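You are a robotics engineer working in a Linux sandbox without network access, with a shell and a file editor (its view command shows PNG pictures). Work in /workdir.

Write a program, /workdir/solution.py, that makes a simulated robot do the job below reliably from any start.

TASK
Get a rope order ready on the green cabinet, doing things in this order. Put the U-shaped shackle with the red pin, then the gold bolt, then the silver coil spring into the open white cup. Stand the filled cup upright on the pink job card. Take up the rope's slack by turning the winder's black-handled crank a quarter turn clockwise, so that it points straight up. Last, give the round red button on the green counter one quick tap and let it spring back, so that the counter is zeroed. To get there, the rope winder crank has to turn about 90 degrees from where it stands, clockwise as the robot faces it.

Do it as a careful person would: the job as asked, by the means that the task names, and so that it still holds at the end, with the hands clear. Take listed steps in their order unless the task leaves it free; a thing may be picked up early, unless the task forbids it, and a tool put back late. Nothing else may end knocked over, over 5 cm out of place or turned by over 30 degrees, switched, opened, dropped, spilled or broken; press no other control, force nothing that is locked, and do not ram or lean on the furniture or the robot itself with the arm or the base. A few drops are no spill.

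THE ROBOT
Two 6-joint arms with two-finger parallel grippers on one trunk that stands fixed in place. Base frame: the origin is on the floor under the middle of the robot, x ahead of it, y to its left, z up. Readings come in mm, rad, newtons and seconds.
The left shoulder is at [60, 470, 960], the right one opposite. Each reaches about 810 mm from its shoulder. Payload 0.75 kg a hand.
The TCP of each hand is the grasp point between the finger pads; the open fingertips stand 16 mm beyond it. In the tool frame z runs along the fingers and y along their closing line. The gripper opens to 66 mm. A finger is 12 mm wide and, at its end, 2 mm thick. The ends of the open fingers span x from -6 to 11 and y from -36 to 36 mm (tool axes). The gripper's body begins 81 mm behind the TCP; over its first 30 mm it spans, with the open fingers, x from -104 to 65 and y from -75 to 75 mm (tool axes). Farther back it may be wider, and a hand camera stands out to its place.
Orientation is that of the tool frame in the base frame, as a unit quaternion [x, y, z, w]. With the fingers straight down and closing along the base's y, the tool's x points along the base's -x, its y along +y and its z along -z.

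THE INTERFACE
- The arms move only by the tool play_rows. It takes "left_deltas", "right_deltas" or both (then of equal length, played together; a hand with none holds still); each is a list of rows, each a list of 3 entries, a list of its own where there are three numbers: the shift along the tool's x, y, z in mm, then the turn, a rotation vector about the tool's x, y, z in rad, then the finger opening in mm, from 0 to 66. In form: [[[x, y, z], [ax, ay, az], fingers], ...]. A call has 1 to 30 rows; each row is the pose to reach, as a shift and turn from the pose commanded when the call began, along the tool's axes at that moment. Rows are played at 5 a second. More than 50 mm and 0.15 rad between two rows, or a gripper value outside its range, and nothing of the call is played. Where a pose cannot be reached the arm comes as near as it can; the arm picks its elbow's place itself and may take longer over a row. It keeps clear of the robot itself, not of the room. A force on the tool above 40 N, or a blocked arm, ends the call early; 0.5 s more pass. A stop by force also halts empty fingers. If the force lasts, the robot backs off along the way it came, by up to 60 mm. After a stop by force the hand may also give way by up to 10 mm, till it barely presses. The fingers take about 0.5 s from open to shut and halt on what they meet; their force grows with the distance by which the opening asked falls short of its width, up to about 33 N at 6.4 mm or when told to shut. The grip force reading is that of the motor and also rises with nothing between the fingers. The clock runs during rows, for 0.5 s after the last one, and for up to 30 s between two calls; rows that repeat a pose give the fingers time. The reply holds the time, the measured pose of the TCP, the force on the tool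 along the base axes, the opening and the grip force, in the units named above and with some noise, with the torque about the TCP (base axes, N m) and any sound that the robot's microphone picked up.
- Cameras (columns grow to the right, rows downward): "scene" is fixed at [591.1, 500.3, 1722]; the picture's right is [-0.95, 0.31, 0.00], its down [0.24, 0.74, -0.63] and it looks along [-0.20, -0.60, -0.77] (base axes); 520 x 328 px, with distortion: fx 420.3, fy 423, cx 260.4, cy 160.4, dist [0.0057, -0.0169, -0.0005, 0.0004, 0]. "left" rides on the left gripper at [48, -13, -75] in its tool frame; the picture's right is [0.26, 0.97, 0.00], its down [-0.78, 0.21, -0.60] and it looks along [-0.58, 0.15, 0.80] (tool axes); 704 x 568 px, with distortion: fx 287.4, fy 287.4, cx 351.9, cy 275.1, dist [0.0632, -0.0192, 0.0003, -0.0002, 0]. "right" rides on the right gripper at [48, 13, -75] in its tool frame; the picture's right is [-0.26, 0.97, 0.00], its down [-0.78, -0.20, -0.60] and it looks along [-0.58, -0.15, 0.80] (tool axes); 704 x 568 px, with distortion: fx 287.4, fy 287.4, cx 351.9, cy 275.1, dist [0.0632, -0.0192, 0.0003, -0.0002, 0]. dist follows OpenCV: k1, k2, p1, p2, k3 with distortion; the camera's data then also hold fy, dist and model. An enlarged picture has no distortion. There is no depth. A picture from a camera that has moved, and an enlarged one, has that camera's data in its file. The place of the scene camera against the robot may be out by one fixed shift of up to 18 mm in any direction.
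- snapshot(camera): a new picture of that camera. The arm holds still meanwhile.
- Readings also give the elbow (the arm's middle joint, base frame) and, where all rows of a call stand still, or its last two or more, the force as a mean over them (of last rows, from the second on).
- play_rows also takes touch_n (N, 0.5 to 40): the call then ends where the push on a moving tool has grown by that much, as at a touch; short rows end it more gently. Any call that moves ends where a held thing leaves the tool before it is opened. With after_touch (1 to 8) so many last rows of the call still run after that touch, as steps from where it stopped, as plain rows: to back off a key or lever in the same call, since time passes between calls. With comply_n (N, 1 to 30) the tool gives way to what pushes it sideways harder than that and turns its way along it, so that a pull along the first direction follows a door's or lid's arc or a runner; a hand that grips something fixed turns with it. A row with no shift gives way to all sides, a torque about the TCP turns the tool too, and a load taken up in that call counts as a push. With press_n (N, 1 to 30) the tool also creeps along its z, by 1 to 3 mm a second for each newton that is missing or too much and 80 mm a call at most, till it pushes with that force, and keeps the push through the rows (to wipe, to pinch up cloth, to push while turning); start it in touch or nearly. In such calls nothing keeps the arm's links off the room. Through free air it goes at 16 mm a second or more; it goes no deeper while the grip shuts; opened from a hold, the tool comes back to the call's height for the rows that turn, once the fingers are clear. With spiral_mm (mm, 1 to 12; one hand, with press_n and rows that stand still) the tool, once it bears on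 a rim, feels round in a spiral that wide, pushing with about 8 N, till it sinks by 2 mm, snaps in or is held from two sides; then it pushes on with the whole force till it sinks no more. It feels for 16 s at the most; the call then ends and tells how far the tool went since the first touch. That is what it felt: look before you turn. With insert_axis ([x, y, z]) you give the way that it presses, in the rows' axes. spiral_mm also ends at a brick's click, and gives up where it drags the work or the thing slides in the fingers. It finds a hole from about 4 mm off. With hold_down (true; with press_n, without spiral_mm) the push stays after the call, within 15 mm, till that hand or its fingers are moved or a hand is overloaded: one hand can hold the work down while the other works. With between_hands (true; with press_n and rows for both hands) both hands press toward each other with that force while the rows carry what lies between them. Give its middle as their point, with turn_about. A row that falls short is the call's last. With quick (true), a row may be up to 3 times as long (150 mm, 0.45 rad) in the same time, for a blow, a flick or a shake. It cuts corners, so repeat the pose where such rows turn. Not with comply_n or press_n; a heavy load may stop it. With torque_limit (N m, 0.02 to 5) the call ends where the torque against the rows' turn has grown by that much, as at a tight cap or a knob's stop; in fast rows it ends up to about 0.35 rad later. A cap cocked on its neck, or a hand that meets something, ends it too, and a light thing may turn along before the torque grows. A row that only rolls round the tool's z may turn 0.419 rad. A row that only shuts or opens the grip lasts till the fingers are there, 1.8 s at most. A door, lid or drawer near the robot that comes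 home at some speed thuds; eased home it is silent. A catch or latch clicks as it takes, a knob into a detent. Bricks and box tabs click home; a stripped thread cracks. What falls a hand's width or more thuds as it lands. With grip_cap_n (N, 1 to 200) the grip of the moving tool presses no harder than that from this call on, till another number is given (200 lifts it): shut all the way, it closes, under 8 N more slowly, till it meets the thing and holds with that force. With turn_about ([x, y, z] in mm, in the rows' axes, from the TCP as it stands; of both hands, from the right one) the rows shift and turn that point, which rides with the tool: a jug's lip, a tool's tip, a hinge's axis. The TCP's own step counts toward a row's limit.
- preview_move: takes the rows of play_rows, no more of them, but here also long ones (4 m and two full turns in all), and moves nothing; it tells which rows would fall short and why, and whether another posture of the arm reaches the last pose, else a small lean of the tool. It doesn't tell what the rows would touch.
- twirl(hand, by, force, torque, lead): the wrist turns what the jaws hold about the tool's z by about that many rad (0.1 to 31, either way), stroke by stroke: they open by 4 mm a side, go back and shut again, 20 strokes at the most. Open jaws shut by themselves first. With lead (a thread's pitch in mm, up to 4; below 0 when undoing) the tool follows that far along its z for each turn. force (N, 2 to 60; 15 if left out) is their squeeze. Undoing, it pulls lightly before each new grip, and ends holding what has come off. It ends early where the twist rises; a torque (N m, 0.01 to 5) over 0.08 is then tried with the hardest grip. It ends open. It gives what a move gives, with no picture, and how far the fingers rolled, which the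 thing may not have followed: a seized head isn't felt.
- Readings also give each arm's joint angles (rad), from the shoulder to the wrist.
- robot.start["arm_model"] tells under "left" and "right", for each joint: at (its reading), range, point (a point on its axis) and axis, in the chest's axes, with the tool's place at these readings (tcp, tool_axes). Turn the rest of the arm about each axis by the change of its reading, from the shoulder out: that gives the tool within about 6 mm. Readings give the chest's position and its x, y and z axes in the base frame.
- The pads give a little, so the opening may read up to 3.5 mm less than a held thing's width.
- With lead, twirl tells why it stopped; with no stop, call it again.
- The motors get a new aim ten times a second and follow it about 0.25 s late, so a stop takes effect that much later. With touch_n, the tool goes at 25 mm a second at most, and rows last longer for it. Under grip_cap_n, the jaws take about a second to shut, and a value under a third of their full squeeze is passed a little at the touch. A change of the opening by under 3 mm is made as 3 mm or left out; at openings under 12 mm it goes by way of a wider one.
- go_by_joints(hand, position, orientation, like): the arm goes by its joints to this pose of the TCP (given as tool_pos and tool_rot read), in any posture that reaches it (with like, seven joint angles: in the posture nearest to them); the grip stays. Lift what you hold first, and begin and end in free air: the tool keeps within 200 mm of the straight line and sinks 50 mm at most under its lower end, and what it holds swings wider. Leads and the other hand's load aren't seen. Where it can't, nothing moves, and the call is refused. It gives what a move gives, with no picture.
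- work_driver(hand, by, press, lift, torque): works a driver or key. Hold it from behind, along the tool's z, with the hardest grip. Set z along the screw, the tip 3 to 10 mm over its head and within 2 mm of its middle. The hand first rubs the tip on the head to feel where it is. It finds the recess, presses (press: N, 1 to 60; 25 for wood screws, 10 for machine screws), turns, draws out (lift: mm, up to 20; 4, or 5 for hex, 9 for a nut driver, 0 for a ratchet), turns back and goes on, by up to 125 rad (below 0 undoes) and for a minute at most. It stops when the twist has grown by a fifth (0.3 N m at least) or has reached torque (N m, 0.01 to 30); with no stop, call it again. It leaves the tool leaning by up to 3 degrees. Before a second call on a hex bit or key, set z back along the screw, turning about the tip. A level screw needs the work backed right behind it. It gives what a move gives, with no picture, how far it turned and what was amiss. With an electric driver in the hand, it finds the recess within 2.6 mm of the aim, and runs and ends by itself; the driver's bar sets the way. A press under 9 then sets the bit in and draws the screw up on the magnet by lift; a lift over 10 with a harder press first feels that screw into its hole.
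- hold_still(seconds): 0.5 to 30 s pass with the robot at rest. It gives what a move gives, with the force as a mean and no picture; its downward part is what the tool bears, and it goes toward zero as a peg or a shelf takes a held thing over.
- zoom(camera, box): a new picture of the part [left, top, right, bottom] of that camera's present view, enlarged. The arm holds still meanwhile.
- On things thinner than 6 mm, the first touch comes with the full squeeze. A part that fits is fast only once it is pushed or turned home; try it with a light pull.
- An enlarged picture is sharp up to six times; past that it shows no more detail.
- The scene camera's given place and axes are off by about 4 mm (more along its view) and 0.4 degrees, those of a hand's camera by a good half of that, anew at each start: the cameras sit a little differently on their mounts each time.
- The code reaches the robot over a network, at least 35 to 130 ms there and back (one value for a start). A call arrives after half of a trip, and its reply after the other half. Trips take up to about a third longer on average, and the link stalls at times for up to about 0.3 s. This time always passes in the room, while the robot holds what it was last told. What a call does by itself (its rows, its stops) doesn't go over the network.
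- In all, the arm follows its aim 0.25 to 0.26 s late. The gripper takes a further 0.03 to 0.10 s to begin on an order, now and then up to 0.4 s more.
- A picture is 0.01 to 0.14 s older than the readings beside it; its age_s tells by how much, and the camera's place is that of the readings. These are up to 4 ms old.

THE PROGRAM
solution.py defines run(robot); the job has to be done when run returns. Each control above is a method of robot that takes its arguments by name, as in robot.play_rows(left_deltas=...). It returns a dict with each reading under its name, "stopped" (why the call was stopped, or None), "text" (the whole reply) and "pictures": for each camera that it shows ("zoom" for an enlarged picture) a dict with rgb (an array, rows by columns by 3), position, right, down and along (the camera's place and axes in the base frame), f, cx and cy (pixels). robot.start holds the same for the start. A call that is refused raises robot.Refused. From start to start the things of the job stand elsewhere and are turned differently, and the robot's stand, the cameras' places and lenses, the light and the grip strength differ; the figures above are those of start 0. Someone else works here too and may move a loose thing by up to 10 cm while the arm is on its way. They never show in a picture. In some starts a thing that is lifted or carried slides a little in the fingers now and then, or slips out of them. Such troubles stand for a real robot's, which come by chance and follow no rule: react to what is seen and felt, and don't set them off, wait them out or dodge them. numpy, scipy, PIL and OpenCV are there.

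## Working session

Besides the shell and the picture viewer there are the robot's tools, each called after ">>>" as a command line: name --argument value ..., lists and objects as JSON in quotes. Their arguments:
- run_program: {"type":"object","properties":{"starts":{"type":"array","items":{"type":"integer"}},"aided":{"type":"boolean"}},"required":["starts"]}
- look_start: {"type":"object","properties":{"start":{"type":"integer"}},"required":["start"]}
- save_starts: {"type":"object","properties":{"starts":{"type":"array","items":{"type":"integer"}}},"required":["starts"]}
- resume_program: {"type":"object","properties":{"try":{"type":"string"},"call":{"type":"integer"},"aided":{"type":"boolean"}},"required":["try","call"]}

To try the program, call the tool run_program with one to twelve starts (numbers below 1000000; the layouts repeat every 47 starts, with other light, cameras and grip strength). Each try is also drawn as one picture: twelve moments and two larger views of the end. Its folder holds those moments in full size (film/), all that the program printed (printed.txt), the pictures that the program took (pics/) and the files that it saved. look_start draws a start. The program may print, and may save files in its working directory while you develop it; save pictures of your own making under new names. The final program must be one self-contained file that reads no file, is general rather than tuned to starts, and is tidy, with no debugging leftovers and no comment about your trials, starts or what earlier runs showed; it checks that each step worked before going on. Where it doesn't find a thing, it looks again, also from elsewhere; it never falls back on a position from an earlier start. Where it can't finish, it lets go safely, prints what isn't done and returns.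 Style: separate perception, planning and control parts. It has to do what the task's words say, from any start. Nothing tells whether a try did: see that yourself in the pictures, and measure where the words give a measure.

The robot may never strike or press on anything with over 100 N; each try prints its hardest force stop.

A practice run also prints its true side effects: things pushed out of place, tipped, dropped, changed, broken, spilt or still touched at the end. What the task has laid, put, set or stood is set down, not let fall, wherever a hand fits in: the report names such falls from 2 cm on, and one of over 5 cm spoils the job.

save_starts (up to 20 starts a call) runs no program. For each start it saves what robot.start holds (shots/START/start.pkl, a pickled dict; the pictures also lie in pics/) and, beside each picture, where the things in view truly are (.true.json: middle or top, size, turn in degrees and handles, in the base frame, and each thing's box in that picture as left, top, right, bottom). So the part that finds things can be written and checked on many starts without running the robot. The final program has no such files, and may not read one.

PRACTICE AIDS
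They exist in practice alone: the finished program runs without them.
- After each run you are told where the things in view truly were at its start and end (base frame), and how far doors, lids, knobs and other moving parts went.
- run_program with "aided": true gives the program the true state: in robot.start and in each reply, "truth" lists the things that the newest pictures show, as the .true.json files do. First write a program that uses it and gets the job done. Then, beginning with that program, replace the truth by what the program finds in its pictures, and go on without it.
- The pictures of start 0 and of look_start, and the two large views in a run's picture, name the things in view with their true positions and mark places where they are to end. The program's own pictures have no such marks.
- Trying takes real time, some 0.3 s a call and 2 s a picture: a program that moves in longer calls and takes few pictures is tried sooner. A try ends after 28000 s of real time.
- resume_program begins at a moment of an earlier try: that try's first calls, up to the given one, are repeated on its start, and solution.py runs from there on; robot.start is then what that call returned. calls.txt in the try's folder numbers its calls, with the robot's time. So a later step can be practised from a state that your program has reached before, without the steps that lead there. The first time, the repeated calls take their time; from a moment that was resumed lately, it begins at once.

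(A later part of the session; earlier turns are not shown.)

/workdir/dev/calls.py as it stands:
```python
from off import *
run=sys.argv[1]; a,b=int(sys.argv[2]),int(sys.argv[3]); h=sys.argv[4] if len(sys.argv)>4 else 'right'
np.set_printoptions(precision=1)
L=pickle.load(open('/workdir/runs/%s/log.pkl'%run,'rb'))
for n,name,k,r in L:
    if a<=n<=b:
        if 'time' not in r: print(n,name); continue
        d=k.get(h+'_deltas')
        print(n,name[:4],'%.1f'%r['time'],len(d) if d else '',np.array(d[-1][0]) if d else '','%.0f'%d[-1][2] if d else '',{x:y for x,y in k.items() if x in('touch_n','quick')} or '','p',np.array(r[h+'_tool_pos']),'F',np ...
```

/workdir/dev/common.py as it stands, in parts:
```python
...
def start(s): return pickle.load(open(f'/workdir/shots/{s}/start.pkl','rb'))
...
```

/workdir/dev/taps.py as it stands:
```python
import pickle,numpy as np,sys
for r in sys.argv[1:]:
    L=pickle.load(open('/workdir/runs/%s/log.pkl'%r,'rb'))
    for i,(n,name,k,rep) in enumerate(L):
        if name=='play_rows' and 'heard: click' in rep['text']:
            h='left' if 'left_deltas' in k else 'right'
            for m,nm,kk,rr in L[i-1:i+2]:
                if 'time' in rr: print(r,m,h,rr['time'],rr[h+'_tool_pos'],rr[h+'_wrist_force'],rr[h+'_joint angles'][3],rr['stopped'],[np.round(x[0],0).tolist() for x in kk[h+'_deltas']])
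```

>>> run_program --starts '[5,6,7,8,9,16,30,40]'

```text
start 5: the program ran to its end; ended at 205 s after 168 calls; force stops 0; side effects: none; picture: runs/019_start5/film.png
truly, at the start (base frame, mm): shackle middle [401.0, -323.0, 885.0], turned 138.0 degrees; stain cup middle [564.0, -143.0, 910.0], turned 13.0 degrees; hex bolt middle [375.0, -214.0, 891.0], turned 178.0 degrees; coil spring middle [364.0, -104.0, 889.0], turned 69.0 degrees; index card middle [529.0, -335.0, 881.0], turned 122.0 degrees; rope winder crank middle [534.0, 12.0, 1050.0], turned to 90.0 degrees (shut 0.0, open 360.0); counter reset button middle [461.0, 195.0, 935.0], slid to -0.0 (shut 0.0, open 6.0); rope reel middle [580.0, 200.0, 1180.0], turned to 55.8 degrees (shut 0.0, open 360.0); stock drivers drawer middle [412.0, -50.0, 778.0], slid to 0.0 (shut 0.0, open 288.0); stock spares drawer middle [412.0, -293.0, 778.0], slid to 0.0 (shut 0.0, open 288.0); stock pliers drawer middle [412.0, 193.0, 778.0], slid to 0.0 (shut 0.0, open 288.0); new oil filter middle [648.0, -300.0, 918.0], turned -90.0 degrees
truly, at the end (base frame, mm): shackle middle [528.0, -335.0, 892.0], turned -153.0 degrees; stain cup middle [524.0, -336.0, 912.0], turned -6.0 degrees; hex bolt middle [513.0, -318.0, 906.0], turned -147.0 degrees; coil spring middle [530.0, -348.0, 906.0], turned 8.0 degrees; index card middle [530.0, -332.0, 881.0], turned 122.0 degrees; rope winder crank middle [534.0, 10.0, 1052.0], turned to 177.3 degrees (shut 0.0, open 360.0); counter reset button middle [461.0, 195.0, 935.0], slid to -0.0 (shut 0.0, open 6.0); rope reel middle [580.0, 200.0, 1180.0], turned to 109.9 degrees (shut 0.0, open 360.0); stock spares drawer middle [412.0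, -293.0, 778.0], slid to 0.0 (shut 0.0, open 288.0); hex nut middle [406.0, -612.0, 886.0], turned -81.0 degrees; hex nut middle [370.0, -650.0, 886.0], turned -108.0 degrees; stock pliers drawer middle [412.0, 193.0, 778.0], slid to 0.0 (shut 0.0, open 288.0); organizer m4 drawer middle [596.0, -557.0, 1229.0], slid to -0.0 (shut 0.0, open 116.0); hex nut middle [410.0, -678.0, 886.0], turned -70.0 degrees; nut bin middle [550.0, -600.0, 917.0], turned -90.0 degrees; organizer 5/16 drawer middle [596.0, -557.0, 1295.0], slid to 0.0 (shut 0.0, open 116.0)
truly, parts that move: rope winder crank turns from 0 (shut) to 360 (open) degrees: 90 at the start, 89.8 to 180.1 on the way, 177.3 at the end; counter reset button slides from 0 (shut) to 6 (open) mm: -0 at the start, -0 to -0 on the way, -0 at the end; rope reel turns from 0 (shut) to 360 (open) degrees: 55.8 at the start, 55.7 to 111.6 on the way, 109.9 at the end; stock drivers drawer slides from 0 (shut) to 288 (open) mm: 0 at the start, 0 to 0 on the way, 0 at the end; stock spares drawer slides from 0 (shut) to 288 (open) mm: 0 at the start, 0 to 0 on the way, 0 at the end; stock pliers drawer slides from 0 (shut) to 288 (open) mm: 0 at the start, 0 to 0 on the way, 0 at the end; organizer m4 drawer slides from 0 (shut) to 116 (open) mm: -0 at the start, -0 to -0 on the way, -0 at the end; organizer 5/16 drawer slides from 0 (shut) to 116 (open) mm: 0 at the start, 0 to 0 on the way, 0 at the end
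 take cup [-1.9  0.  -2.7] 3.9
 take shackle [-0.1  0.1  1. ] 46.5
 fill [-1.2  1.6 -0.3] 46.5 1.11
   in cup shackle 476.5
 take bolt [ 0.3 -0.2  1.4] 18.3
 fill [ 1.5 -1.2 -0.6] 18.2 1.20
   in cup bolt 727.25
 take spring [-0.9 -1.1  0.5] 18.1
 fill [ 0.1  1.4 -0.3] 18.1 1.12
   in cup spring 0.71
 card [ -9.  154.5   0. ] [0. 0. 0.]
 take cup [-0.3 -0.8 -1.2] 2.0
 card [-4.  -7.5  0. ] [0. 0. 0.]
   crank 0.0 0.78
 wound [90.  91.7] [-9.1, 25.1, -2.3]
 wound [88.3 88.7] [12.8, -24.2, -2.7]
   crank 86.65853172334744 0.75
   [call 163: heard: click]
 tap 1 True 2

start 6: the program ran to its end; ended at 238 s after 187 calls; force stops 1, the hardest at 40 N; side effects: none; picture: runs/019_start6/film.png
truly, at the start (base frame, mm): shackle middle [358.0, -218.0, 885.0], turned 113.0 degrees; stain cup middle [624.0, -17.0, 910.0], turned 154.0 degrees; hex bolt middle [331.0, -64.0, 891.0], turned -5.0 degrees; coil spring middle [422.0, -17.0, 889.0], turned 104.0 degrees; index card middle [477.0, -225.0, 881.0], turned -35.0 degrees; rope winder crank middle [534.0, 162.0, 1050.0], turned to 90.0 degrees (shut 0.0, open 360.0); counter reset button middle [461.0, 345.0, 935.0], slid to -0.0 (shut 0.0, open 6.0); rope reel middle [580.0, 350.0, 1180.0], turned to 55.8 degrees (shut 0.0, open 360.0); stock spares drawer middle [412.0, -143.0, 778.0], slid to 0.0 (shut 0.0, open 288.0); stock pliers drawer middle [412.0, 343.0, 778.0], slid to 0.0 (shut 0.0, open 288.0); stock drivers drawer middle [412.0, 100.0, 778.0], slid to 0.0 (shut 0.0, open 288.0); new oil filter middle [600.0, -194.0, 917.0], turned -90.0 degrees
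truly, at the end (base frame, mm): shackle middle [482.0, -223.0, 892.0], turned 25.0 degrees; stain cup middle [474.0, -225.0, 912.0], turned 142.0 degrees; hex bolt middle [477.0, -202.0, 908.0], turned -4.0 degrees; coil spring middle [477.0, -234.0, 907.0], turned -5.0 degrees; index card middle [478.0, -225.0, 881.0], turned -35.0 degrees; rope winder crank middle [534.0, 160.0, 1052.0], turned to 179.1 degrees (shut 0.0, open 360.0); counter reset button middle [461.0, 345.0, 935.0], slid to -0.0 (shut 0.0, open 6.0); rope reel middle [580.0, 350.0, 1180.0], turned to 111.0 degrees (shut 0.0, open 360.0); hex nut middle [406.0, -462.0, 886.0], turned -81.0 degrees; hex nut middle [370.0, -500.0, 886.0], turned -108.0 degrees; stock spares drawer middle [412.0, -143.0, 778.0], slid to 0.0 (shut 0.0, open 288.0); new oil filter middle [600.0, -194.0, 917.0], turned -90.0 degrees; stock pliers drawer middle [412.0, 343.0, 778.0], slid to 0.0 (shut 0.0, open 288.0); hex nut middle [410.0, -528.0, 886.0], turned -70.0 degrees; nut bin middle [550.0, -450.0, 917.0], turned -90.0 degrees; stock bits drawer middle [412.0, -457.0, 778.0], slid to 0.0 (shut 0.0, open 288.0)
truly, parts that move: rope winder crank turns from 0 (shut) to 360 (open) degrees: 90 at the start, 89.8 to 179.1 on the way, 179.1 at the end; counter reset button slides from 0 (shut) to 6 (open) mm: -0 at the start, -0 to 5.8 on the way, -0 at the end; rope reel turns from 0 (shut) to 360 (open) degrees: 55.8 at the start, 55.7 to 111 on the way, 111 at the end; stock spares drawer slides from 0 (shut) to 288 (open) mm: 0 at the start, 0 to 0 on the way, 0 at the end; stock pliers drawer slides from 0 (shut) to 288 (open) mm: 0 at the start, 0 to 0 on the way, 0 at the end; stock drivers drawer slides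 from 0 (shut) to 288 (open) mm: 0 at the start, 0 to 0 on the way, 0 at the end; stock bits drawer slides from 0 (shut) to 288 (open) mm: 0 at the start, 0 to 0 on the way, 0 at the end; stock brushes drawer slides from 0 (shut) to 288 (open) mm: 0 at the start, 0 to 0 on the way, 0 at the end
 take cup [0.9 0.3 0.2] 5.4
 take shackle [-0.2 -0.6  0.1] 45.9
 fill [-0.1  0.4  0.3] 45.9 1.07
   in cup shackle 479.75
 take bolt [0.7 0.  1.2] 18.4
 fill [0.8 0.7 3.7] 18.4 1.17
   in cup bolt 701.0
 take spring [-0.  -0.7 -0.5] 18.4
 fill [ 0.7 -0.2  0.6] 18.4 1.13
   in cup spring 0.74
 card [  5. 122.   0.] [0. 0. 0.]
 take cup [ 0.  -1.3 -1.5] 3.7
 card [-1.   1.5  0. ] [0. 0. 0.]
   crank 0.0 0.63
 wound [90.  89.8] [-3.4, 12.1, 1.7]
   crank 89.76764614952243 0.67
   [call 181 stopped: stopped in row 4 (left hand): the force on the tool passed its limit at 40 N (the readings are from after the stop); the commanded pose is now the mea]
   [call 181: heard: click]
 tap 1 True 2

start 7: the program ran to its end; ended at 168 s after 131 calls; force stops 0; side effects: none; picture: runs/019_start7/film.png
truly, at the start (base frame, mm): shackle middle [343.0, -245.0, 885.0], turned -126.0 degrees; stain cup middle [454.0, -60.0, 910.0], turned 129.0 degrees; hex bolt middle [327.0, -100.0, 891.0], turned 123.0 degrees; coil spring middle [357.0, 101.0, 889.0], turned 29.0 degrees; index card middle [445.0, -257.0, 881.0], turned 79.0 degrees; rope winder crank middle [484.0, 112.0, 1050.0], turned to 90.0 degrees (shut 0.0, open 360.0); counter reset button middle [411.0, 295.0, 935.0], slid to -0.0 (shut 0.0, open 6.0); rope reel middle [530.0, 300.0, 1180.0], turned to 55.8 degrees (shut 0.0, open 360.0); new oil filter middle [550.0, -229.0, 917.0], turned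 -90.0 degrees; stock pliers drawer middle [362.0, 293.0, 778.0], slid to 0.0 (shut 0.0, open 288.0); stock spares drawer middle [362.0, -193.0, 778.0], slid to 0.0 (shut 0.0, open 288.0); stock drivers drawer middle [362.0, 50.0, 778.0], slid to 0.0 (shut 0.0, open 288.0)
truly, at the end (base frame, mm): shackle middle [457.0, -261.0, 892.0], turned -156.0 degrees; stain cup middle [454.0, -261.0, 912.0], turned 100.0 degrees; hex bolt middle [464.0, -254.0, 909.0], turned -8.0 degrees; coil spring middle [463.0, -274.0, 907.0], turned -7.0 degrees; index card middle [446.0, -255.0, 881.0], turned 79.0 degrees; rope winder crank middle [484.0, 110.0, 1052.0], turned to 176.0 degrees (shut 0.0, open 360.0); counter reset button middle [411.0, 295.0, 935.0], slid to -0.0 (shut 0.0, open 6.0); rope reel middle [530.0, 300.0, 1180.0], turned to 109.1 degrees (shut 0.0, open 360.0); hex nut middle [356.0, -512.0, 886.0], turned -81.0 degrees; hex nut middle [320.0, -550.0, 886.0], turned -108.0 degrees; stock pliers drawer middle [362.0, 293.0, 778.0], slid to 0.0 (shut 0.0, open 288.0); stock spares drawer middle [362.0, -193.0, 778.0], slid to 0.0 (shut 0.0, open 288.0); organizer m4 drawer middle [546.0, -457.0, 1229.0], slid to -0.0 (shut 0.0, open 116.0); new oil filter middle [550.0, -229.0, 917.0], turned -90.0 degrees; nut bin middle [500.0, -500.0, 917.0], turned -90.0 degrees; organizer 5/16 drawer middle [546.0, -457.0, 1295.0], slid to 0.0 (shut 0.0, open 116.0)
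truly, parts that move: rope winder crank turns from 0 (shut) to 360 (open) degrees: 90 at the start, 86.4 to 176 on the way, 176 at the end; counter reset button slides from 0 (shut) to 6 (open) mm: -0 at the start, -0 to -0 on the way, -0 at the end; rope reel turns from 0 (shut) to 360 (open) degrees: 55.8 at the start, 53.6 to 109.1 on the way, 109.1 at the end; stock pliers drawer slides from 0 (shut) to 288 (open) mm: 0 at the start, 0 to 0 on the way, 0 at the end; stock spares drawer slides from 0 (shut) to 288 (open) mm: 0 at the start, 0 to 0 on the way, 0 at the end; stock drivers drawer slides from 0 (shut) to 288 (open) mm: 0 at the start, 0 to 0 on the way, 0 at the end; organizer m4 drawer slides from 0 (shut) to 116 (open) mm: -0 at the start, -0 to -0 on the way, -0 at the end; organizer 5/16 drawer slides from 0 (shut) to 116 (open) mm: 0 at the start, 0 to 0 on the way, 0 at the end
 take shackle [ 0.1 -0.5  0.8] 46.8
 fill [-1.6  1.5 -3.1] 46.4 0.95
   in cup shackle 479.75
 take bolt [ 0.3 -0.2  1.2] 18.2
 fill [0.5 0.4 2.8] 18.2 1.11
   in cup bolt 695.25
 take spring [-1.1  0.4  1.5] 18.1
 fill [ 3.5  0.9 17.2] 18.0 1.24
   in cup spring 0.78
 card [  5.5 199.    0. ] [0. 0. 0.]
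 take cup [-0.7 -0.3 -1.1] 2.0
 card [11.  -6.5  0. ] [0. 0. 0.]
   crank -1.0 0.76
 wound [90.  89.2] [0.7, 9.8, 4.5]
   crank 85.2124832400788 0.72
   [call 126: heard: click]
 tap 1 True 2

start 8: the program ran to its end; ended at 164 s after 133 calls; force stops 1, the hardest at 40 N; side effects: shackle was let fall 2 cm into its place; picture: runs/019_start8/film.png
truly, at the start (base frame, mm): shackle middle [296.0, -237.0, 885.0], turned -106.0 degrees; stain cup middle [496.0, -74.0, 910.0], turned -85.0 degrees; hex bolt middle [325.0, -154.0, 891.0], turned 66.0 degrees; coil spring middle [372.0, -23.0, 889.0], turned -4.0 degrees; index card middle [442.0, -268.0, 881.0], turned 98.0 degrees; rope winder crank middle [484.0, 112.0, 1050.0], turned to 90.0 degrees (shut 0.0, open 360.0); counter reset button middle [411.0, 295.0, 935.0], slid to -0.0 (shut 0.0, open 6.0); rope reel middle [530.0, 300.0, 1180.0], turned to 55.8 degrees (shut 0.0, open 360.0); new oil filter middle [550.0, -256.0, 917.0], turned -90.0 degrees; stock drivers drawer middle [362.0, 50.0, 778.0], slid to 0.0 (shut 0.0, open 288.0); stock spares drawer middle [362.0, -193.0, 778.0], slid to 0.0 (shut 0.0, open 288.0); stock pliers drawer middle [362.0, 293.0, 778.0], slid to 0.0 (shut 0.0, open 288.0)
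truly, at the end (base frame, mm): shackle middle [446.0, -273.0, 892.0], turned -156.0 degrees; stain cup middle [440.0, -274.0, 912.0], turned -104.0 degrees; hex bolt middle [431.0, -254.0, 906.0], turned 31.0 degrees; coil spring middle [453.0, -288.0, 907.0], turned 22.0 degrees; index card middle [444.0, -268.0, 881.0], turned 98.0 degrees; rope winder crank middle [484.0, 110.0, 1052.0], turned to 178.9 degrees (shut 0.0, open 360.0); counter reset button middle [411.0, 295.0, 935.0], slid to -0.0 (shut 0.0, open 6.0); rope reel middle [530.0, 300.0, 1180.0], turned to 110.9 degrees (shut 0.0, open 360.0); hex nut middle [356.0, -512.0, 886.0], turned -81.0 degrees; hex nut middle [320.0, -550.0, 886.0], turned -108.0 degrees; stock pliers drawer middle [362.0, 293.0, 778.0], slid to 0.0 (shut 0.0, open 288.0); stock spares drawer middle [362.0, -193.0, 778.0], slid to 0.0 (shut 0.0, open 288.0); new oil filter middle [550.0, -256.0, 917.0], turned -90.0 degrees; hex nut middle [360.0, -578.0, 886.0], turned -70.0 degrees; nut bin middle [500.0, -500.0, 917.0], turned -90.0 degrees; stock bits drawer middle [362.0, -507.0, 778.0], slid to 0.0 (shut 0.0, open 288.0)
truly, parts that move: rope winder crank turns from 0 (shut) to 360 (open) degrees: 90 at the start, 88.4 to 178.9 on the way, 178.9 at the end; counter reset button slides from 0 (shut) to 6 (open) mm: -0 at the start, -0 to 4.1 on the way, -0 at the end; rope reel turns from 0 (shut) to 360 (open) degrees: 55.8 at the start, 54.8 to 110.9 on the way, 110.9 at the end; stock drivers drawer slides from 0 (shut) to 288 (open) mm: 0 at the start, 0 to 0 on the way, 0 at the end; stock spares drawer slides from 0 (shut) to 288 (open) mm: 0 at the start, 0 to 0 on the way, 0 at the end; stock pliers drawer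 slides from 0 (shut) to 288 (open) mm: 0 at the start, 0 to 0 on the way, 0 at the end; stock brushes drawer slides from 0 (shut) to 288 (open) mm: 0 at the start, 0 to 0 on the way, 0 at the end; stock bits drawer slides from 0 (shut) to 288 (open) mm: 0 at the start, 0 to 0 on the way, 0 at the end
 take shackle [-0.1 -0.6  1.4] 46.7
 fill [0.2 0.5 5.4] 46.7 0.95
   in cup shackle 488.5
 take bolt [-0.3  0.   1.6] 18.4
 fill [-0.2 -0.1 -0.1] 18.2 1.06
   in cup bolt 623.5
 take spring [-0.1  0.6  0.8] 17.9
 fill [ 1.2 -0.8  0.9] 17.9 1.09
   in cup spring 0.76
 card [ 51.5 194.    0. ] [0. 0. 0.]
 take cup [0.5 1.2 0.4] 2.3
 card [-1. -6.  0.] [0. 0. 0.]
   crank -1.0 0.72
 wound [90.  88.9] [-2.7, 11.4, 1.9]
   crank 86.90392724916835 0.77
   [call 127 stopped: stopped in row 4 (left hand): the force on the tool passed its limit at 40 N (the readings are from after the stop); the commanded pose is now the mea]
   [call 127: heard: click, click]
 tap 1 True 2

start 9: the program ran to its end; ended at 195 s after 159 calls; force stops 1, the hardest at 40 N; side effects: none; picture: runs/019_start9/film.png
truly, at the start (base frame, mm): shackle middle [429.0, -186.0, 885.0], turned 178.0 degrees; stain cup middle [612.0, -51.0, 910.0], turned -72.0 degrees; hex bolt middle [405.0, -106.0, 891.0], turned -47.0 degrees; coil spring middle [385.0, 129.0, 889.0], turned -26.0 degrees; index card middle [551.0, -275.0, 881.0], turned -155.0 degrees; rope winder crank middle [584.0, 112.0, 1050.0], turned to 90.0 degrees (shut 0.0, open 360.0); counter reset button middle [511.0, 295.0, 935.0], slid to -0.0 (shut 0.0, open 6.0); rope reel middle [630.0, 300.0, 1180.0], turned to 55.8 degrees (shut 0.0, open 360.0); stock drivers drawer middle [462.0, 50.0,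 778.0], slid to 0.0 (shut 0.0, open 288.0); stock spares drawer middle [462.0, -193.0, 778.0], slid to 0.0 (shut 0.0, open 288.0); screwdriver middle [497.0, -1.0, 746.0], turned 21.0 degrees; screwdriver middle [461.0, 144.0, 746.0], turned 0.0 degrees; carburetor middle [417.0, -248.0, 763.0], turned -84.0 degrees
truly, at the end (base frame, mm): shackle middle [556.0, -272.0, 892.0], turned -158.0 degrees; stain cup middle [549.0, -274.0, 912.0], turned -85.0 degrees; hex bolt middle [548.0, -261.0, 908.0], turned -8.0 degrees; coil spring middle [550.0, -285.0, 906.0], turned -9.0 degrees; index card middle [553.0, -274.0, 881.0], turned -155.0 degrees; rope winder crank middle [584.0, 110.0, 1052.0], turned to 181.3 degrees (shut 0.0, open 360.0); counter reset button middle [511.0, 295.0, 935.0], slid to -0.0 (shut 0.0, open 6.0); hex nut middle [456.0, -512.0, 886.0], turned -81.0 degrees; rope reel middle [630.0, 300.0, 1180.0], turned to 112.4 degrees (shut 0.0, open 360.0); stock spares drawer middle [462.0, -193.0, 778.0], slid to 0.0 (shut 0.0, open 288.0); hex nut middle [420.0, -550.0, 886.0], turned -108.0 degrees; organizer m4 drawer middle [646.0, -457.0, 1229.0], slid to -0.0 (shut 0.0, open 116.0); hex nut middle [460.0, -578.0, 886.0], turned -70.0 degrees; nut bin middle [600.0, -500.0, 917.0], turned -90.0 degrees; organizer 5/16 drawer middle [646.0, -457.0, 1295.0], slid to 0.0 (shut 0.0, open 116.0); stock bits drawer middle [462.0, -507.0, 778.0], slid to 0.0 (shut 0.0, open 288.0)
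truly, parts that move: rope winder crank turns from 0 (shut) to 360 (open) degrees: 90 at the start, 90 to 181.3 on the way, 181.3 at the end; counter reset button slides from 0 (shut) to 6 (open) mm: -0 at the start, -0 to 4.5 on the way, -0 at the end; rope reel turns from 0 (shut) to 360 (open) degrees: 55.8 at the start, 55.8 to 112.4 on the way, 112.4 at the end; stock drivers drawer slides from 0 (shut) to 288 (open) mm: 0 at the start, 0 to 0 on the way, 0 at the end; stock spares drawer slides from 0 (shut) to 288 (open) mm: 0 at the start, 0 to 0 on the way, 0 at the end; stock pliers drawer slides from 0 (shut) to 288 (open) mm: 0 at the start, 0 to 0 on the way, 0 at the end; organizer m4 drawer slides from 0 (shut) to 116 (open) mm: -0 at the start, -0 to -0 on the way, -0 at the end; organizer 5/16 drawer slides from 0 (shut) to 116 (open) mm: 0 at the start, 0 to 0 on the way, 0 at the end
 take cup [-0.5  0.9  0.8] 5.4
 take shackle [-0.9 -0.7  2.5] 46.4
 fill [-1.   0.4 -0.1] 46.4 1.03
   in cup shackle 482.75
 take bolt [-0.4  1.2  2. ] 18.4
 fill [ 1.  -0.1  1.8] 18.4 1.09
   in cup bolt 683.5
 take spring [0.1 2.7 1.4] 18.7
 fill [ 1.9  1.6 10.5] 18.7 1.24
   in cup spring 0.76
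 card [ -9.5 112.    0. ] [0. 0. 0.]
 take cup [0.3 0.7 1.4] 1.8
 card [0.6 2.9 0. ] [0. 0. 0.]
   crank -1.0 0.68
 wound [90.  89.9] [-13.1, 15.9, -1.9]
   crank 90.8862041061492 0.70
   [call 153 stopped: stopped in row 3 (left hand): the force on the tool passed its limit at 40 N (the readings are from after the stop); the commanded pose is now the mea]
   [call 153: heard: click]
 tap 1 True 2

start 16: the program ran to its end; ended at 156 s after 118 calls; force stops 0; side effects: coil spring was let fall 2 cm into its place; picture: runs/019_start16/film.png
truly, at the start (base frame, mm): shackle middle [516.0, -655.0, 885.0], turned -163.0 degrees; stain cup middle [593.0, -431.0, 910.0], turned -171.0 degrees; hex bolt middle [324.0, -492.0, 891.0], turned -153.0 degrees; coil spring middle [444.0, -373.0, 889.0], turned -145.0 degrees; index card middle [518.0, -567.0, 881.0], turned -178.0 degrees; rope winder crank middle [534.0, -238.0, 1050.0], turned to 90.0 degrees (shut 0.0, open 360.0); counter reset button middle [461.0, -55.0, 935.0], slid to -0.0 (shut 0.0, open 6.0); shop towel middle [480.0, 524.0, 1001.0], its own corners [[328.0, 602.0, 1001.0], [329.0, 597.0, 1003.0], [629.0, 598.0, 1003.0], [629.0, 598.0, 1001.0]], 56% lying open; oil bottle middle [372.0, 531.0, 709.0], turned -93.0 degrees; oil bottle middle [537.0, 543.0, 709.0], turned -106.0 degrees; oil bottle middle [589.0, 386.0, 709.0], turned -106.0 degrees; oil bottle middle [334.0, 683.0, 709.0], turned -110.0 degrees; stock drivers drawer middle [412.0, -300.0, 778.0], slid to 0.0 (shut 0.0, open 288.0); oil bottle middle [524.0, 681.0, 709.0], turned -79.0 degrees; shop towel middle [480.0, 904.0, 1001.0], its own corners [[328.0, 982.0, 1001.0], [329.0, 977.0, 1003.0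], [629.0, 978.0, 1003.0], [629.0, 978.0, 1001.0]], 55% lying open; stock spares drawer middle [412.0, -543.0, 778.0], slid to 0.0 (shut 0.0, open 288.0)
truly, at the end (base frame, mm): shackle middle [520.0, -574.0, 892.0], turned -149.0 degrees; stain cup middle [520.0, -576.0, 912.0], turned 170.0 degrees; hex bolt middle [524.0, -564.0, 909.0], turned 135.0 degrees; coil spring middle [517.0, -587.0, 906.0], turned 135.0 degrees; index card middle [520.0, -567.0, 881.0], turned -178.0 degrees; rope winder crank middle [534.0, -240.0, 1052.0], turned to 181.2 degrees (shut 0.0, open 360.0); counter reset button middle [461.0, -55.0, 935.0], slid to -0.0 (shut 0.0, open 6.0); shop towel middle [480.0, 524.0, 1001.0], its own corners [[328.0, 602.0, 1001.0], [329.0, 597.0, 1003.0], [629.0, 598.0, 1003.0], [629.0, 598.0, 1001.0]], 56% lying open; oil bottle middle [372.0, 531.0, 709.0], turned -93.0 degrees; hex nut middle [406.0, -862.0, 886.0], turned -81.0 degrees; hex nut middle [370.0, -900.0, 886.0], turned -108.0 degrees; stock spares drawer middle [412.0, -543.0, 778.0], slid to 0.0 (shut 0.0, open 288.0); oil bottle middle [537.0, 543.0, 709.0], turned -106.0 degrees; oil bottle middle [589.0, 386.0, 709.0], turned -106.0 degrees; hex nut middle [410.0, -928.0, 886.0], turned -70.0 degrees; oil bottle middle [334.0, 683.0, 709.0], turned -110.0 degrees
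truly, parts that move: rope winder crank turns from 0 (shut) to 360 (open) degrees: 90 at the start, 90 to 181.2 on the way, 181.2 at the end; counter reset button slides from 0 (shut) to 6 (open) mm: -0 at the start, -0 to -0 on the way, -0 at the end; stock drivers drawer slides from 0 (shut) to 288 (open) mm: 0 at the start, 0 to 0 on the way, 0 at the end; stock spares drawer slides from 0 (shut) to 288 (open) mm: 0 at the start, 0 to 0 on the way, 0 at the end; organizer m4 drawer slides from 0 (shut) to 116 (open) mm: -0 at the start, -0 to -0 on the way, -0 at the end; rope reel turns from 0 (shut) to 360 (open) degrees: 55.8 at the start, 55.8 to 112.3 on the way, 112.3 at the end; stock brushes drawer slides from 0 (shut) to 288 (open) mm: 0 at the start, 0 to 0 on the way, 0 at the end; stock sprockets drawer slides from 0 (shut) to 288 (open) mm: 0 at the start, 0 to 0 on the way, 0 at the end
 take shackle [0.6 1.8 2.3] 46.7
 fill [-0.6 -1.2 -3.5] 46.7 1.11
   in cup shackle 460.5
 take bolt [ 0.7 -0.2  0.7] 18.2
 fill [-0.7  0.7  0.5] 18.2 1.23
   in cup bolt 719.75
 take spring [-0.2 -1.1  0.7] 18.2
 fill [ 4.8 -2.  19.4] 18.2 1.26
   in cup spring 0.70
 card [ 73.5 134.    0. ] [0. 0. 0.]
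 take cup [ 1.1  0.  -0.4] 1.9
 card [  5. -10.   0.] [0. 0. 0.]
   crank 1.0 0.64
 wound [90.  89.8] [14.7, 15.0, 5.3]
   crank 89.84479613042143 0.63
   [call 113: heard: click]
 tap 1 True 2

start 30: the program ran to its end; ended at 234 s after 171 calls; force stops 0; side effects: none; picture: runs/019_start30/film.png
truly, at the start (base frame, mm): shackle middle [431.0, -228.0, 885.0], turned -27.0 degrees; stain cup middle [588.0, 8.0, 910.0], turned -162.0 degrees; hex bolt middle [454.0, -152.0, 891.0], turned 150.0 degrees; coil spring middle [477.0, 7.0, 889.0], turned -52.0 degrees; index card middle [567.0, -222.0, 881.0], turned -114.0 degrees; rope winder crank middle [634.0, 162.0, 1050.0], turned to 90.0 degrees (shut 0.0, open 360.0); counter reset button middle [561.0, 345.0, 935.0], slid to -0.0 (shut 0.0, open 6.0); hex nut middle [470.0, -500.0, 886.0], turned -108.0 degrees; hex nut middle [506.0, -462.0, 886.0], turned -81.0 degrees; hex nut middle [510.0, -528.0, 886.0], turned -70.0 degrees; flat washer middle [470.0, -700.0, 882.0], turned -96.0 degrees; organizer m5 drawer middle [696.0, -488.0, 1229.0], slid to 0.0 (shut 0.0, open 116.0); organizer m4 drawer middle [696.0, -407.0, 1229.0], slid to -0.0 (shut 0.0, open 116.0); flat washer middle [435.0, -742.0, 882.0], turned -109.0 degrees; rope reel middle [680.0, 350.0, 1180.0], turned to 55.8 degrees (shut 0.0, open 360.0); organizer 5/16 drawer middle [696.0, -407.0, 1295.0], slid to 0.0 (shut 0.0, open 116.0)
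truly, at the end (base frame, mm): shackle middle [575.0, -222.0, 892.0], turned 27.0 degrees; stain cup middle [564.0, -226.0, 912.0], turned 156.0 degrees; hex bolt middle [585.0, -224.0, 908.0], turned -91.0 degrees; coil spring middle [561.0, -213.0, 907.0], turned -87.0 degrees; index card middle [568.0, -222.0, 881.0], turned -114.0 degrees; rope winder crank middle [634.0, 160.0, 1052.0], turned to 180.2 degrees (shut 0.0, open 360.0); counter reset button middle [561.0, 345.0, 935.0], slid to -0.0 (shut 0.0, open 6.0); hex nut middle [506.0, -462.0, 886.0], turned -81.0 degrees; hex nut middle [470.0, -500.0, 886.0], turned -108.0 degrees; carburetor middle [467.0, -198.0, 763.0], turned -84.0 degrees; rope reel middle [680.0, 350.0, 1180.0], turned to 111.7 degrees (shut 0.0, open 360.0); stock spares drawer middle [512.0, -143.0, 778.0], slid to 0.0 (shut 0.0, open 288.0); hex nut middle [510.0, -528.0, 886.0], turned -70.0 degrees; stock pliers drawer middle [512.0, 343.0, 778.0], slid to 0.0 (shut 0.0, open 288.0); organizer m4 drawer middle [696.0, -407.0, 1229.0], slid to -0.0 (shut 0.0, open 116.0); new oil filter middle [700.0, -228.0, 917.0], turned -90.0 degrees
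truly, parts that move: rope winder crank turns from 0 (shut) to 360 (open) degrees: 90 at the start, 90 to 180.2 on the way, 180.2 at the end; counter reset button slides from 0 (shut) to 6 (open) mm: -0 at the start, -0 to -0 on the way, -0 at the end; organizer m5 drawer slides from 0 (shut) to 116 (open) mm: 0 at the start, 0 to 0 on the way, 0 at the end; organizer m4 drawer slides from 0 (shut) to 116 (open) mm: -0 at the start, -0 to -0 on the way, -0 at the end; rope reel turns from 0 (shut) to 360 (open) degrees: 55.8 at the start, 55.8 to 111.7 on the way, 111.7 at the end; organizer 5/16 drawer slides from 0 (shut) to 116 (open) mm: 0 at the start, 0 to 0 on the way, 0 at the end; stock pliers drawer slides from 0 (shut) to 288 (open) mm: 0 at the start, 0 to 0 on the way, 0 at the end; stock spares drawer slides from 0 (shut) to 288 (open) mm: 0 at the start, 0 to 0 on the way, 0 at the end
 take cup [ 0.4 -1.  -0.3] 2.5
 take shackle [ 1.  -0.3  1.4] 46.1
 fill [ 0.5 -1.9 -1.4] 46.1 1.08
 wedged 49.0 50.6
   in cup shackle 491.75
 take bolt [-1.4 -0.4  2.4] 18.4
 fill [0.5 1.7 2.3] 18.4 1.10
   in cup bolt 771.75
 take spring [ 0.8 -0.8  1.3] 19.1
 fill [ 2.   4.  19.4] 18.4 1.05
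   in cup spring 0.56
 card [-57. 128.   0.] [0. 0. 0.]
 take cup [-0.3  0.2 -0.3] 1.8
 card [-1.  -1.5  0. ] [0. 0. 0.]
   crank 0.0 0.74
 wound [90. 87.] [-9.8, 16.9, 0.0]
 wound [93.  90.6] [-6.5, 10.4, 2.7]
   crank 89.58994355347768 0.73
   [call 166: heard: click]
 tap 1 True 2

start 40: the program ran to its end; ended at 253 s after 193 calls; force stops 3, the hardest at 40 N; side effects: none; picture: runs/019_start40/film.png
truly, at the start (base frame, mm): shackle middle [490.0, 25.0, 885.0], turned 97.0 degrees; stain cup middle [665.0, 43.0, 910.0], turned -62.0 degrees; hex bolt middle [376.0, -31.0, 891.0], turned -177.0 degrees; coil spring middle [464.0, 141.0, 889.0], turned 37.0 degrees; index card middle [573.0, -162.0, 881.0], turned 113.0 degrees; rope winder crank middle [584.0, 212.0, 1050.0], turned to 90.0 degrees (shut 0.0, open 360.0); counter reset button middle [511.0, 395.0, 935.0], slid to -0.0 (shut 0.0, open 6.0); hex nut middle [420.0, -450.0, 886.0], turned -108.0 degrees; hex nut middle [460.0, -478.0, 886.0], turned -70.0 degrees; hex nut middle [456.0, -412.0, 886.0], turned -81.0 degrees; rope reel middle [630.0, 400.0, 1180.0], turned to 55.8 degrees (shut 0.0, open 360.0); organizer m5 drawer middle [646.0, -438.0, 1229.0], slid to 0.0 (shut 0.0, open 116.0); flat washer middle [420.0, -650.0, 882.0], turned -96.0 degrees; organizer m6 drawer middle [646.0, -519.0, 1229.0], slid to 0.0 (shut 0.0, open 116.0); flat washer middle [385.0, -692.0, 882.0], turned -109.0 degrees; organizer m4 drawer middle [646.0, -357.0, 1229.0], slid to -0.0 (shut 0.0, open 116.0)
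truly, at the end (base frame, mm): shackle middle [573.0, -167.0, 892.0], turned -2.0 degrees; stain cup middle [576.0, -164.0, 912.0], turned -134.0 degrees; hex bolt middle [581.0, -141.0, 907.0], turned 164.0 degrees; coil spring middle [577.0, -178.0, 906.0], turned 4.0 degrees; index card middle [576.0, -158.0, 881.0], turned 112.0 degrees; rope winder crank middle [584.0, 210.0, 1052.0], turned to 181.0 degrees (shut 0.0, open 360.0); counter reset button middle [511.0, 395.0, 935.0], slid to -0.0 (shut 0.0, open 6.0); hex nut middle [456.0, -412.0, 886.0], turned -81.0 degrees; hex nut middle [420.0, -450.0, 886.0], turned -108.0 degrees; rope reel middle [630.0, 400.0, 1180.0], turned to 112.2 degrees (shut 0.0, open 360.0); carburetor middle [417.0, -148.0, 763.0], turned -84.0 degrees; hex nut middle [460.0, -478.0, 886.0], turned -70.0 degrees; stock pliers drawer middle [462.0, 393.0, 778.0], slid to 0.0 (shut 0.0, open 288.0); stock spares drawer middle [462.0, -93.0, 778.0], slid to 0.0 (shut 0.0, open 288.0); organizer m4 drawer middle [646.0, -357.0, 1229.0], slid to -0.0 (shut 0.0, open 116.0); stock bits drawer middle [462.0, -407.0, 778.0], slid to 0.0 (shut 0.0, open 288.0)
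truly, parts that move: rope winder crank turns from 0 (shut) to 360 (open) degrees: 90 at the start, 89.5 to 181 on the way, 181 at the end; counter reset button slides from 0 (shut) to 6 (open) mm: -0 at the start, -0 to -0 on the way, -0 at the end; rope reel turns from 0 (shut) to 360 (open) degrees: 55.8 at the start, 55.5 to 112.2 on the way, 112.2 at the end; organizer m5 drawer slides from 0 (shut) to 116 (open) mm: 0 at the start, 0 to 0 on the way, 0 at the end; organizer m6 drawer slides from 0 (shut) to 116 (open) mm: 0 at the start, 0 to 0 on the way, 0 at the end; organizer m4 drawer slides from 0 (shut) to 116 (open) mm: -0 at the start, -0 to -0 on the way, -0 at the end; stock spares drawer slides from 0 (shut) to 288 (open) mm: 0 at the start, 0 to 0 on the way, 0 at the end; organizer 5/16 drawer slides from 0 (shut) to 116 (open) mm: 0 at the start, 0 to 0 on the way, 0 at the end
 take cup [0.3 0.4 1. ] 6.0
   [call 29 stopped: stopped in row 3 (left hand): the force on the tool passed its limit at 40 N (the readings are from after the stop); the commanded pose is now the mea]
   [call 30 stopped: stopped in row 5 (left hand): the force on the tool passed its limit at 40 N (the readings are from after the stop); the commanded pose is now the mea]
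   [call 31 stopped: stopped in row 5 (left hand): the force on the tool passed its limit at 40 N (the readings are from after the stop); the commanded pose is now the mea]
Trouble: stopped in row 5 (left hand): the force on the tool passed its limit at 40 N (the readings are from after the stop); the commanded pose is now the measured one
 take shackle [ 1.   0.7 -0.1] 46.8
 take shackle [ 1.  -0.4 -0. ] 46.3
 fill [ 0.4 -0.3  0.4] 46.3 1.32
   in cup shackle 437.25
 take bolt [-1.   0.5  1.1] 18.2
 fill [ 0.4 -0.5  1.5] 18.2 1.32
   in cup bolt 600.75
 take spring [-0.5 -0.   0.3] 18.2
 fill [-0.5  0.6  0.3] 18.2 1.63
   in cup spring 0.73
 card [-136.   35.    0.] [0. 0. 0.]
 take cup [3.6 2.7 5.5] 4.2
 card [ 3.5 -6.   0. ] [0. 0. 0.]
   crank 0.0 0.77
 wound [90.  90.9] [-3.2, 8.5, 0.2]
   crank 90.89339734538743 0.71
   [call 188: heard: click]
 tap 1 True 2
```

```bash
cd /workdir/dev; python3 taps.py 019_start5 019_start6 019_start8 019_start9 019_start16 | sed 's/stopped in \(row .\).*measured one/STOP \1/' | cut -c1-220; W=22 python3 calls.py 019_start40 26 38 left | cut -c1-170
```

```text
019_start5 162 left 196.1 [428.5, 196.4, 940.7] [-8.2, 12.3, 2.5] 1.948 None [[-10.0, -8.0, 7.0], [-16.0, -12.0, 20.0]]
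019_start5 163 left 197.4 [414.7, 199.8, 939.0] [9.6, -13.0, -7.0] 1.983 None [[-13.0, -7.0, 24.0], [-13.0, -7.0, 24.0], [-9.0, 6.0, -5.0], [-0.0, 11.0, -20.0]]
019_start5 164 left 198.6 [384.3, 182.1, 972.8] [0.8, 2.5, -9.4] 1.943 None [[-8.0, -6.0, -13.0], [-13.0, -8.0, -30.0], [-18.0, -11.0, -46.0]]
019_start6 180 left 227.4 [417.1, 338.0, 936.4] [-8.5, 4.6, 2.2] 2.426 None [[-10.0, -7.0, 9.0], [-18.0, -10.0, 22.0]]
019_start6 181 left 228.6 [436.0, 338.1, 936.1] [-7.3, 2.8, 2.1] 2.368 STOP row 4 [[-14.0, -6.0, 24.0], [-14.0, -6.0, 24.0], [-2.0, 2.0, -3.0], [7.0, 7.0, -18.0]]
019_start6 182 left 230.2 [375.1, 319.9, 973.6] [9.5, -8.6, -4.5] 2.438 None [[-6.0, -1.0, -15.0], [-4.0, -1.0, -31.0], [-3.0, -1.0, -47.0], [-1.0, -1.0, -62.0], [-0.0, -1.0, -78.0]]
019_start8 126 left 154.8 [374.7, 297.6, 939.1] [-8.5, 8.6, 1.4] 2.393 None [[-9.0, -9.0, 8.0], [-15.0, -13.0, 21.0]]
019_start8 127 left 156.0 [391.6, 296.8, 934.8] [-7.1, 2.9, -2.8] 2.358 STOP row 4 [[-12.0, -8.0, 24.0], [-12.0, -8.0, 24.0], [-3.0, 5.0, -2.0], [6.0, 10.0, -17.0]]
019_start8 128 left 157.6 [333.9, 277.5, 976.8] [0.8, 1.0, -10.4] 2.358 None [[-7.0, 1.0, -15.0], [-6.0, 1.0, -31.0], [-5.0, 2.0, -48.0], [-5.0, 2.0, -65.0], [-9.0, -3.0, -79.0]]
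019_start9 152 left 185.5 [482.8, 294.8, 941.8] [-11.6, 7.4, 2.2] 2.115 None [[-10.0, -6.0, 9.0], [-18.0, -9.0, 23.0]]
019_start9 153 left 186.6 [499.8, 294.2, 939.9] [-10.3, 4.7, -0.9] 2.063 STOP row 3 [[-13.0, -6.0, 24.0], [-13.0, -6.0, 24.0], [-4.0, 2.0, -5.0], [4.0, 6.0, -20.0]]
019_start9 154 left 188.2 [442.4, 281.1, 982.2] [10.7, -9.0, -3.8] 2.155 None [[-10.0, 2.0, -13.0], [-10.0, 3.0, -29.0], [-10.0, 4.0, -45.0], [-10.0, 5.0, -62.0], [-10.0, 6.0, -78.0]]
019_start16 112 right 145.5 [423.4, -50.4, 942.3] [-7.4, -12.7, 2.2] 1.602 None [[-6.0, -0.0, 11.0], [-13.0, -1.0, 22.0]]
019_start16 113 right 146.9 [406.2, -50.4, 936.3] [7.0, 15.2, -5.6] 1.634 None [[-13.0, -0.0, 25.0], [-13.0, -0.0, 25.0], [-12.0, -3.0, -9.0], [0.0, -4.0, -24.0]]
019_start16 114 right 148.1 [375.6, -50.9, 971.3] [5.9, 15.3, -4.1] 1.653 None [[-1.0, -1.0, -14.0], [-7.0, 0.0, -29.0], [-14.0, 1.0, -43.0]]
26 play 31.2 2 [-1.2  0.6 14.8] 24  p [623.3 -12.6 940.5] F [-24.   23.6  -2.1] w 24.4 q3 0.78 
27 play 32.6 3 [0. 0. 0.] 0  p [623.8 -12.4 941. ] F [-23.2  21.9   0. ] w 6.0 q3 0.77 
28 play 34.4 6 [-55.4   9.2 -37.1] 0  p [624.7 -11.9 967.4] F [-1.9  0.9 -9.7] w 6.0 q3 0.70 
29 play 35.6 15 [  28.  -279.1  -88.3] 0  p [609.7 -25.8 966.9] F [-22.   21.3  -4.9] w 6.0 q3 0.74 stopped in row 3 (left
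30 play 37.1 16 [ -15.  -254.5 -103.3] 0  p [596.3 -40.1 980.3] F [-10.9  11.6  -1.3] w 6.0 q3 0.74 stopped in row 5 (left
31 play 38.7 15 [  -7.  -238.1  -91.5] 0  p [578.  -56.3 981.6] F [-20.6  23.7  -3.8] w 6.0 q3 0.77 stopped in row 5 (left
32 go_b 39.6     p [577.6 -56.5 979.8] F [ 24.4 -26.9   0.5] w 6.0 q3 0.77 
33 play 42.7 12 [  21.4 -217.8  -60. ] 0  p [ 380.  -167.3  964.2] F [ 13.  -29.7  -1.5] w 6.0 q3 1.00 
34 play 44.5 6 [41.  -7.1 24.5] 0  p [ 378.5 -168.3  952.3] F [ 3.4 -5.4  5.6] w 6.0 q3 1.02 
35 play 45.7 3 [11.3  4.7  7.4] 0  p [ 381.1 -167.4  939.5] F [  4.3 -11.2   7. ] w 6.0 q3 1.03 
36 play 46.9 2 [0. 0. 0.] 24  p [ 381.3 -167.3  939.1] F [-0.9  3.1  4.3] w 23.9 q3 1.04 
37 play 48.5 5 [-27.1  -2.3 -76.8] 24  p [ 353.8 -127.5  974.9] F [  9.9 -23.4  -1.6] w 23.9 q3 1.32 
38 play 53.8 23 [ 239.6  261.1 -605.4] 24  p [ 293.4  563.2 1114.5] F [ 2.5 -0.5 -9. ] w 23.9 q3 1.77 
```

View /workdir/runs/019_start40/film.png

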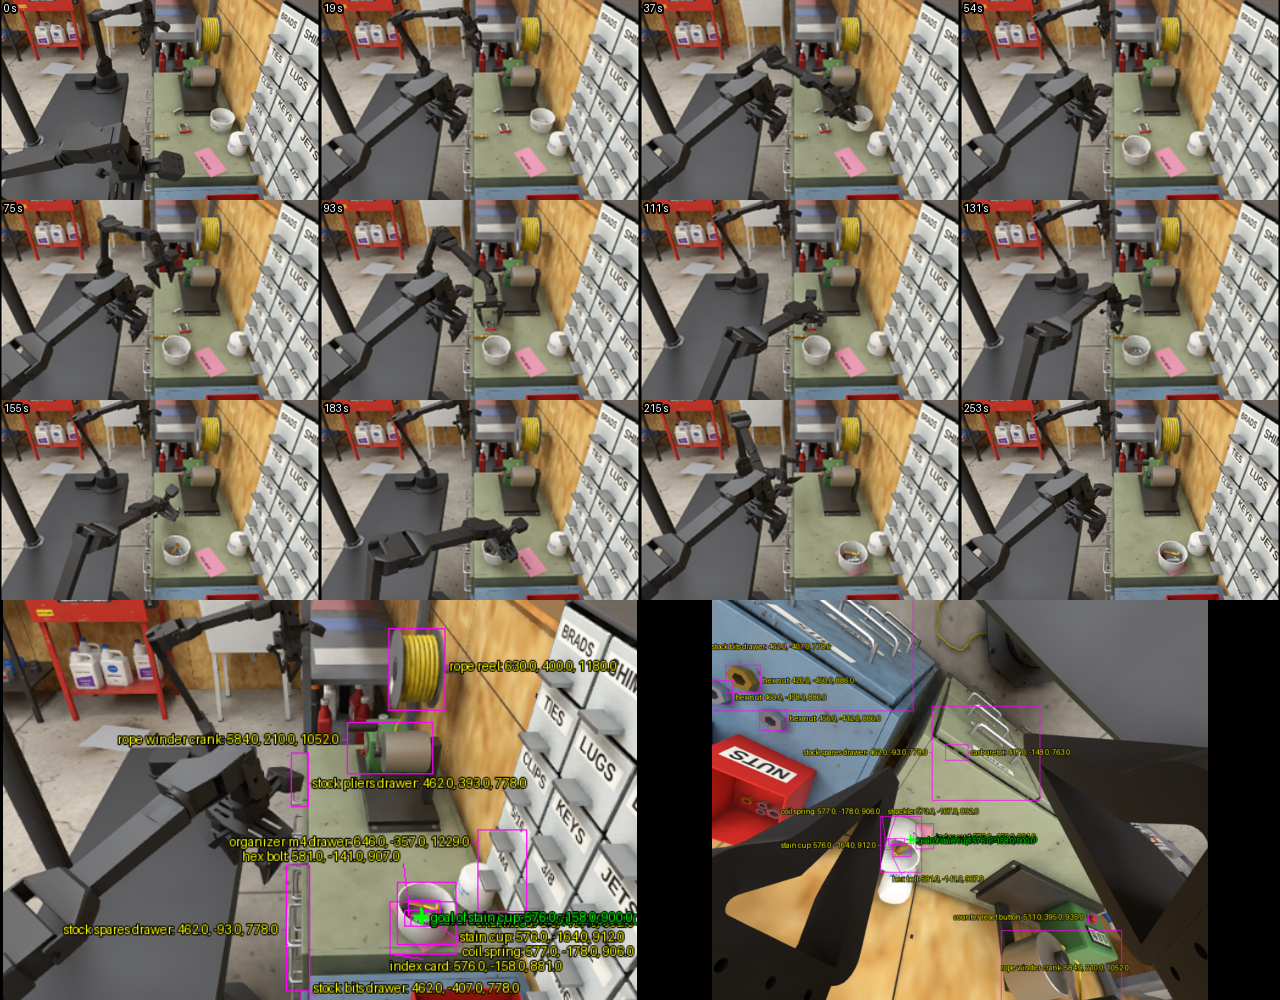

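```bash
cd /workdir; cat > solution.py <<'E'
import numpy as np
from scipy.spatial.transform import Rotation as R
def run(robot):
    np.set_printoptions(precision=1,suppress=True)
    h='left'; rot=R.from_quat(robot.start[h+'_tool_rot']).as_matrix(); p0=np.array(robot.start[h+'_tool_pos']); cur=[0.]
    def go(xs,**k):
        r=robot.play_rows(**{h+'_deltas':[[(rot.T@[x-cur[0],0,0]).tolist(),[0,0,0],0] for x in xs]},**k); cur[0]=xs[-1]
        print(xs,k,'t %.2f'%r['time'],np.array(r[h+'_tool_pos'])-p0,r[h+'_wrist_force'],(r['stopped'] or '')[:150],[l for l in r['text'].split('\n') if l.startswith('heard')]); return r
    for x in list(range(8,30,2))+[24,20,16,12,0,-10,0]:
        if go([x])['stopped']: return
    for prof in ([24,24,5,-15],[22,22,5,-15],[12,22,24,12,-10],[14,26,12,-10],[28,5,-15],[24,5,-15]):
        if go(prof)['stopped']: return
        go([0])
E
```

```text
(no output)
```

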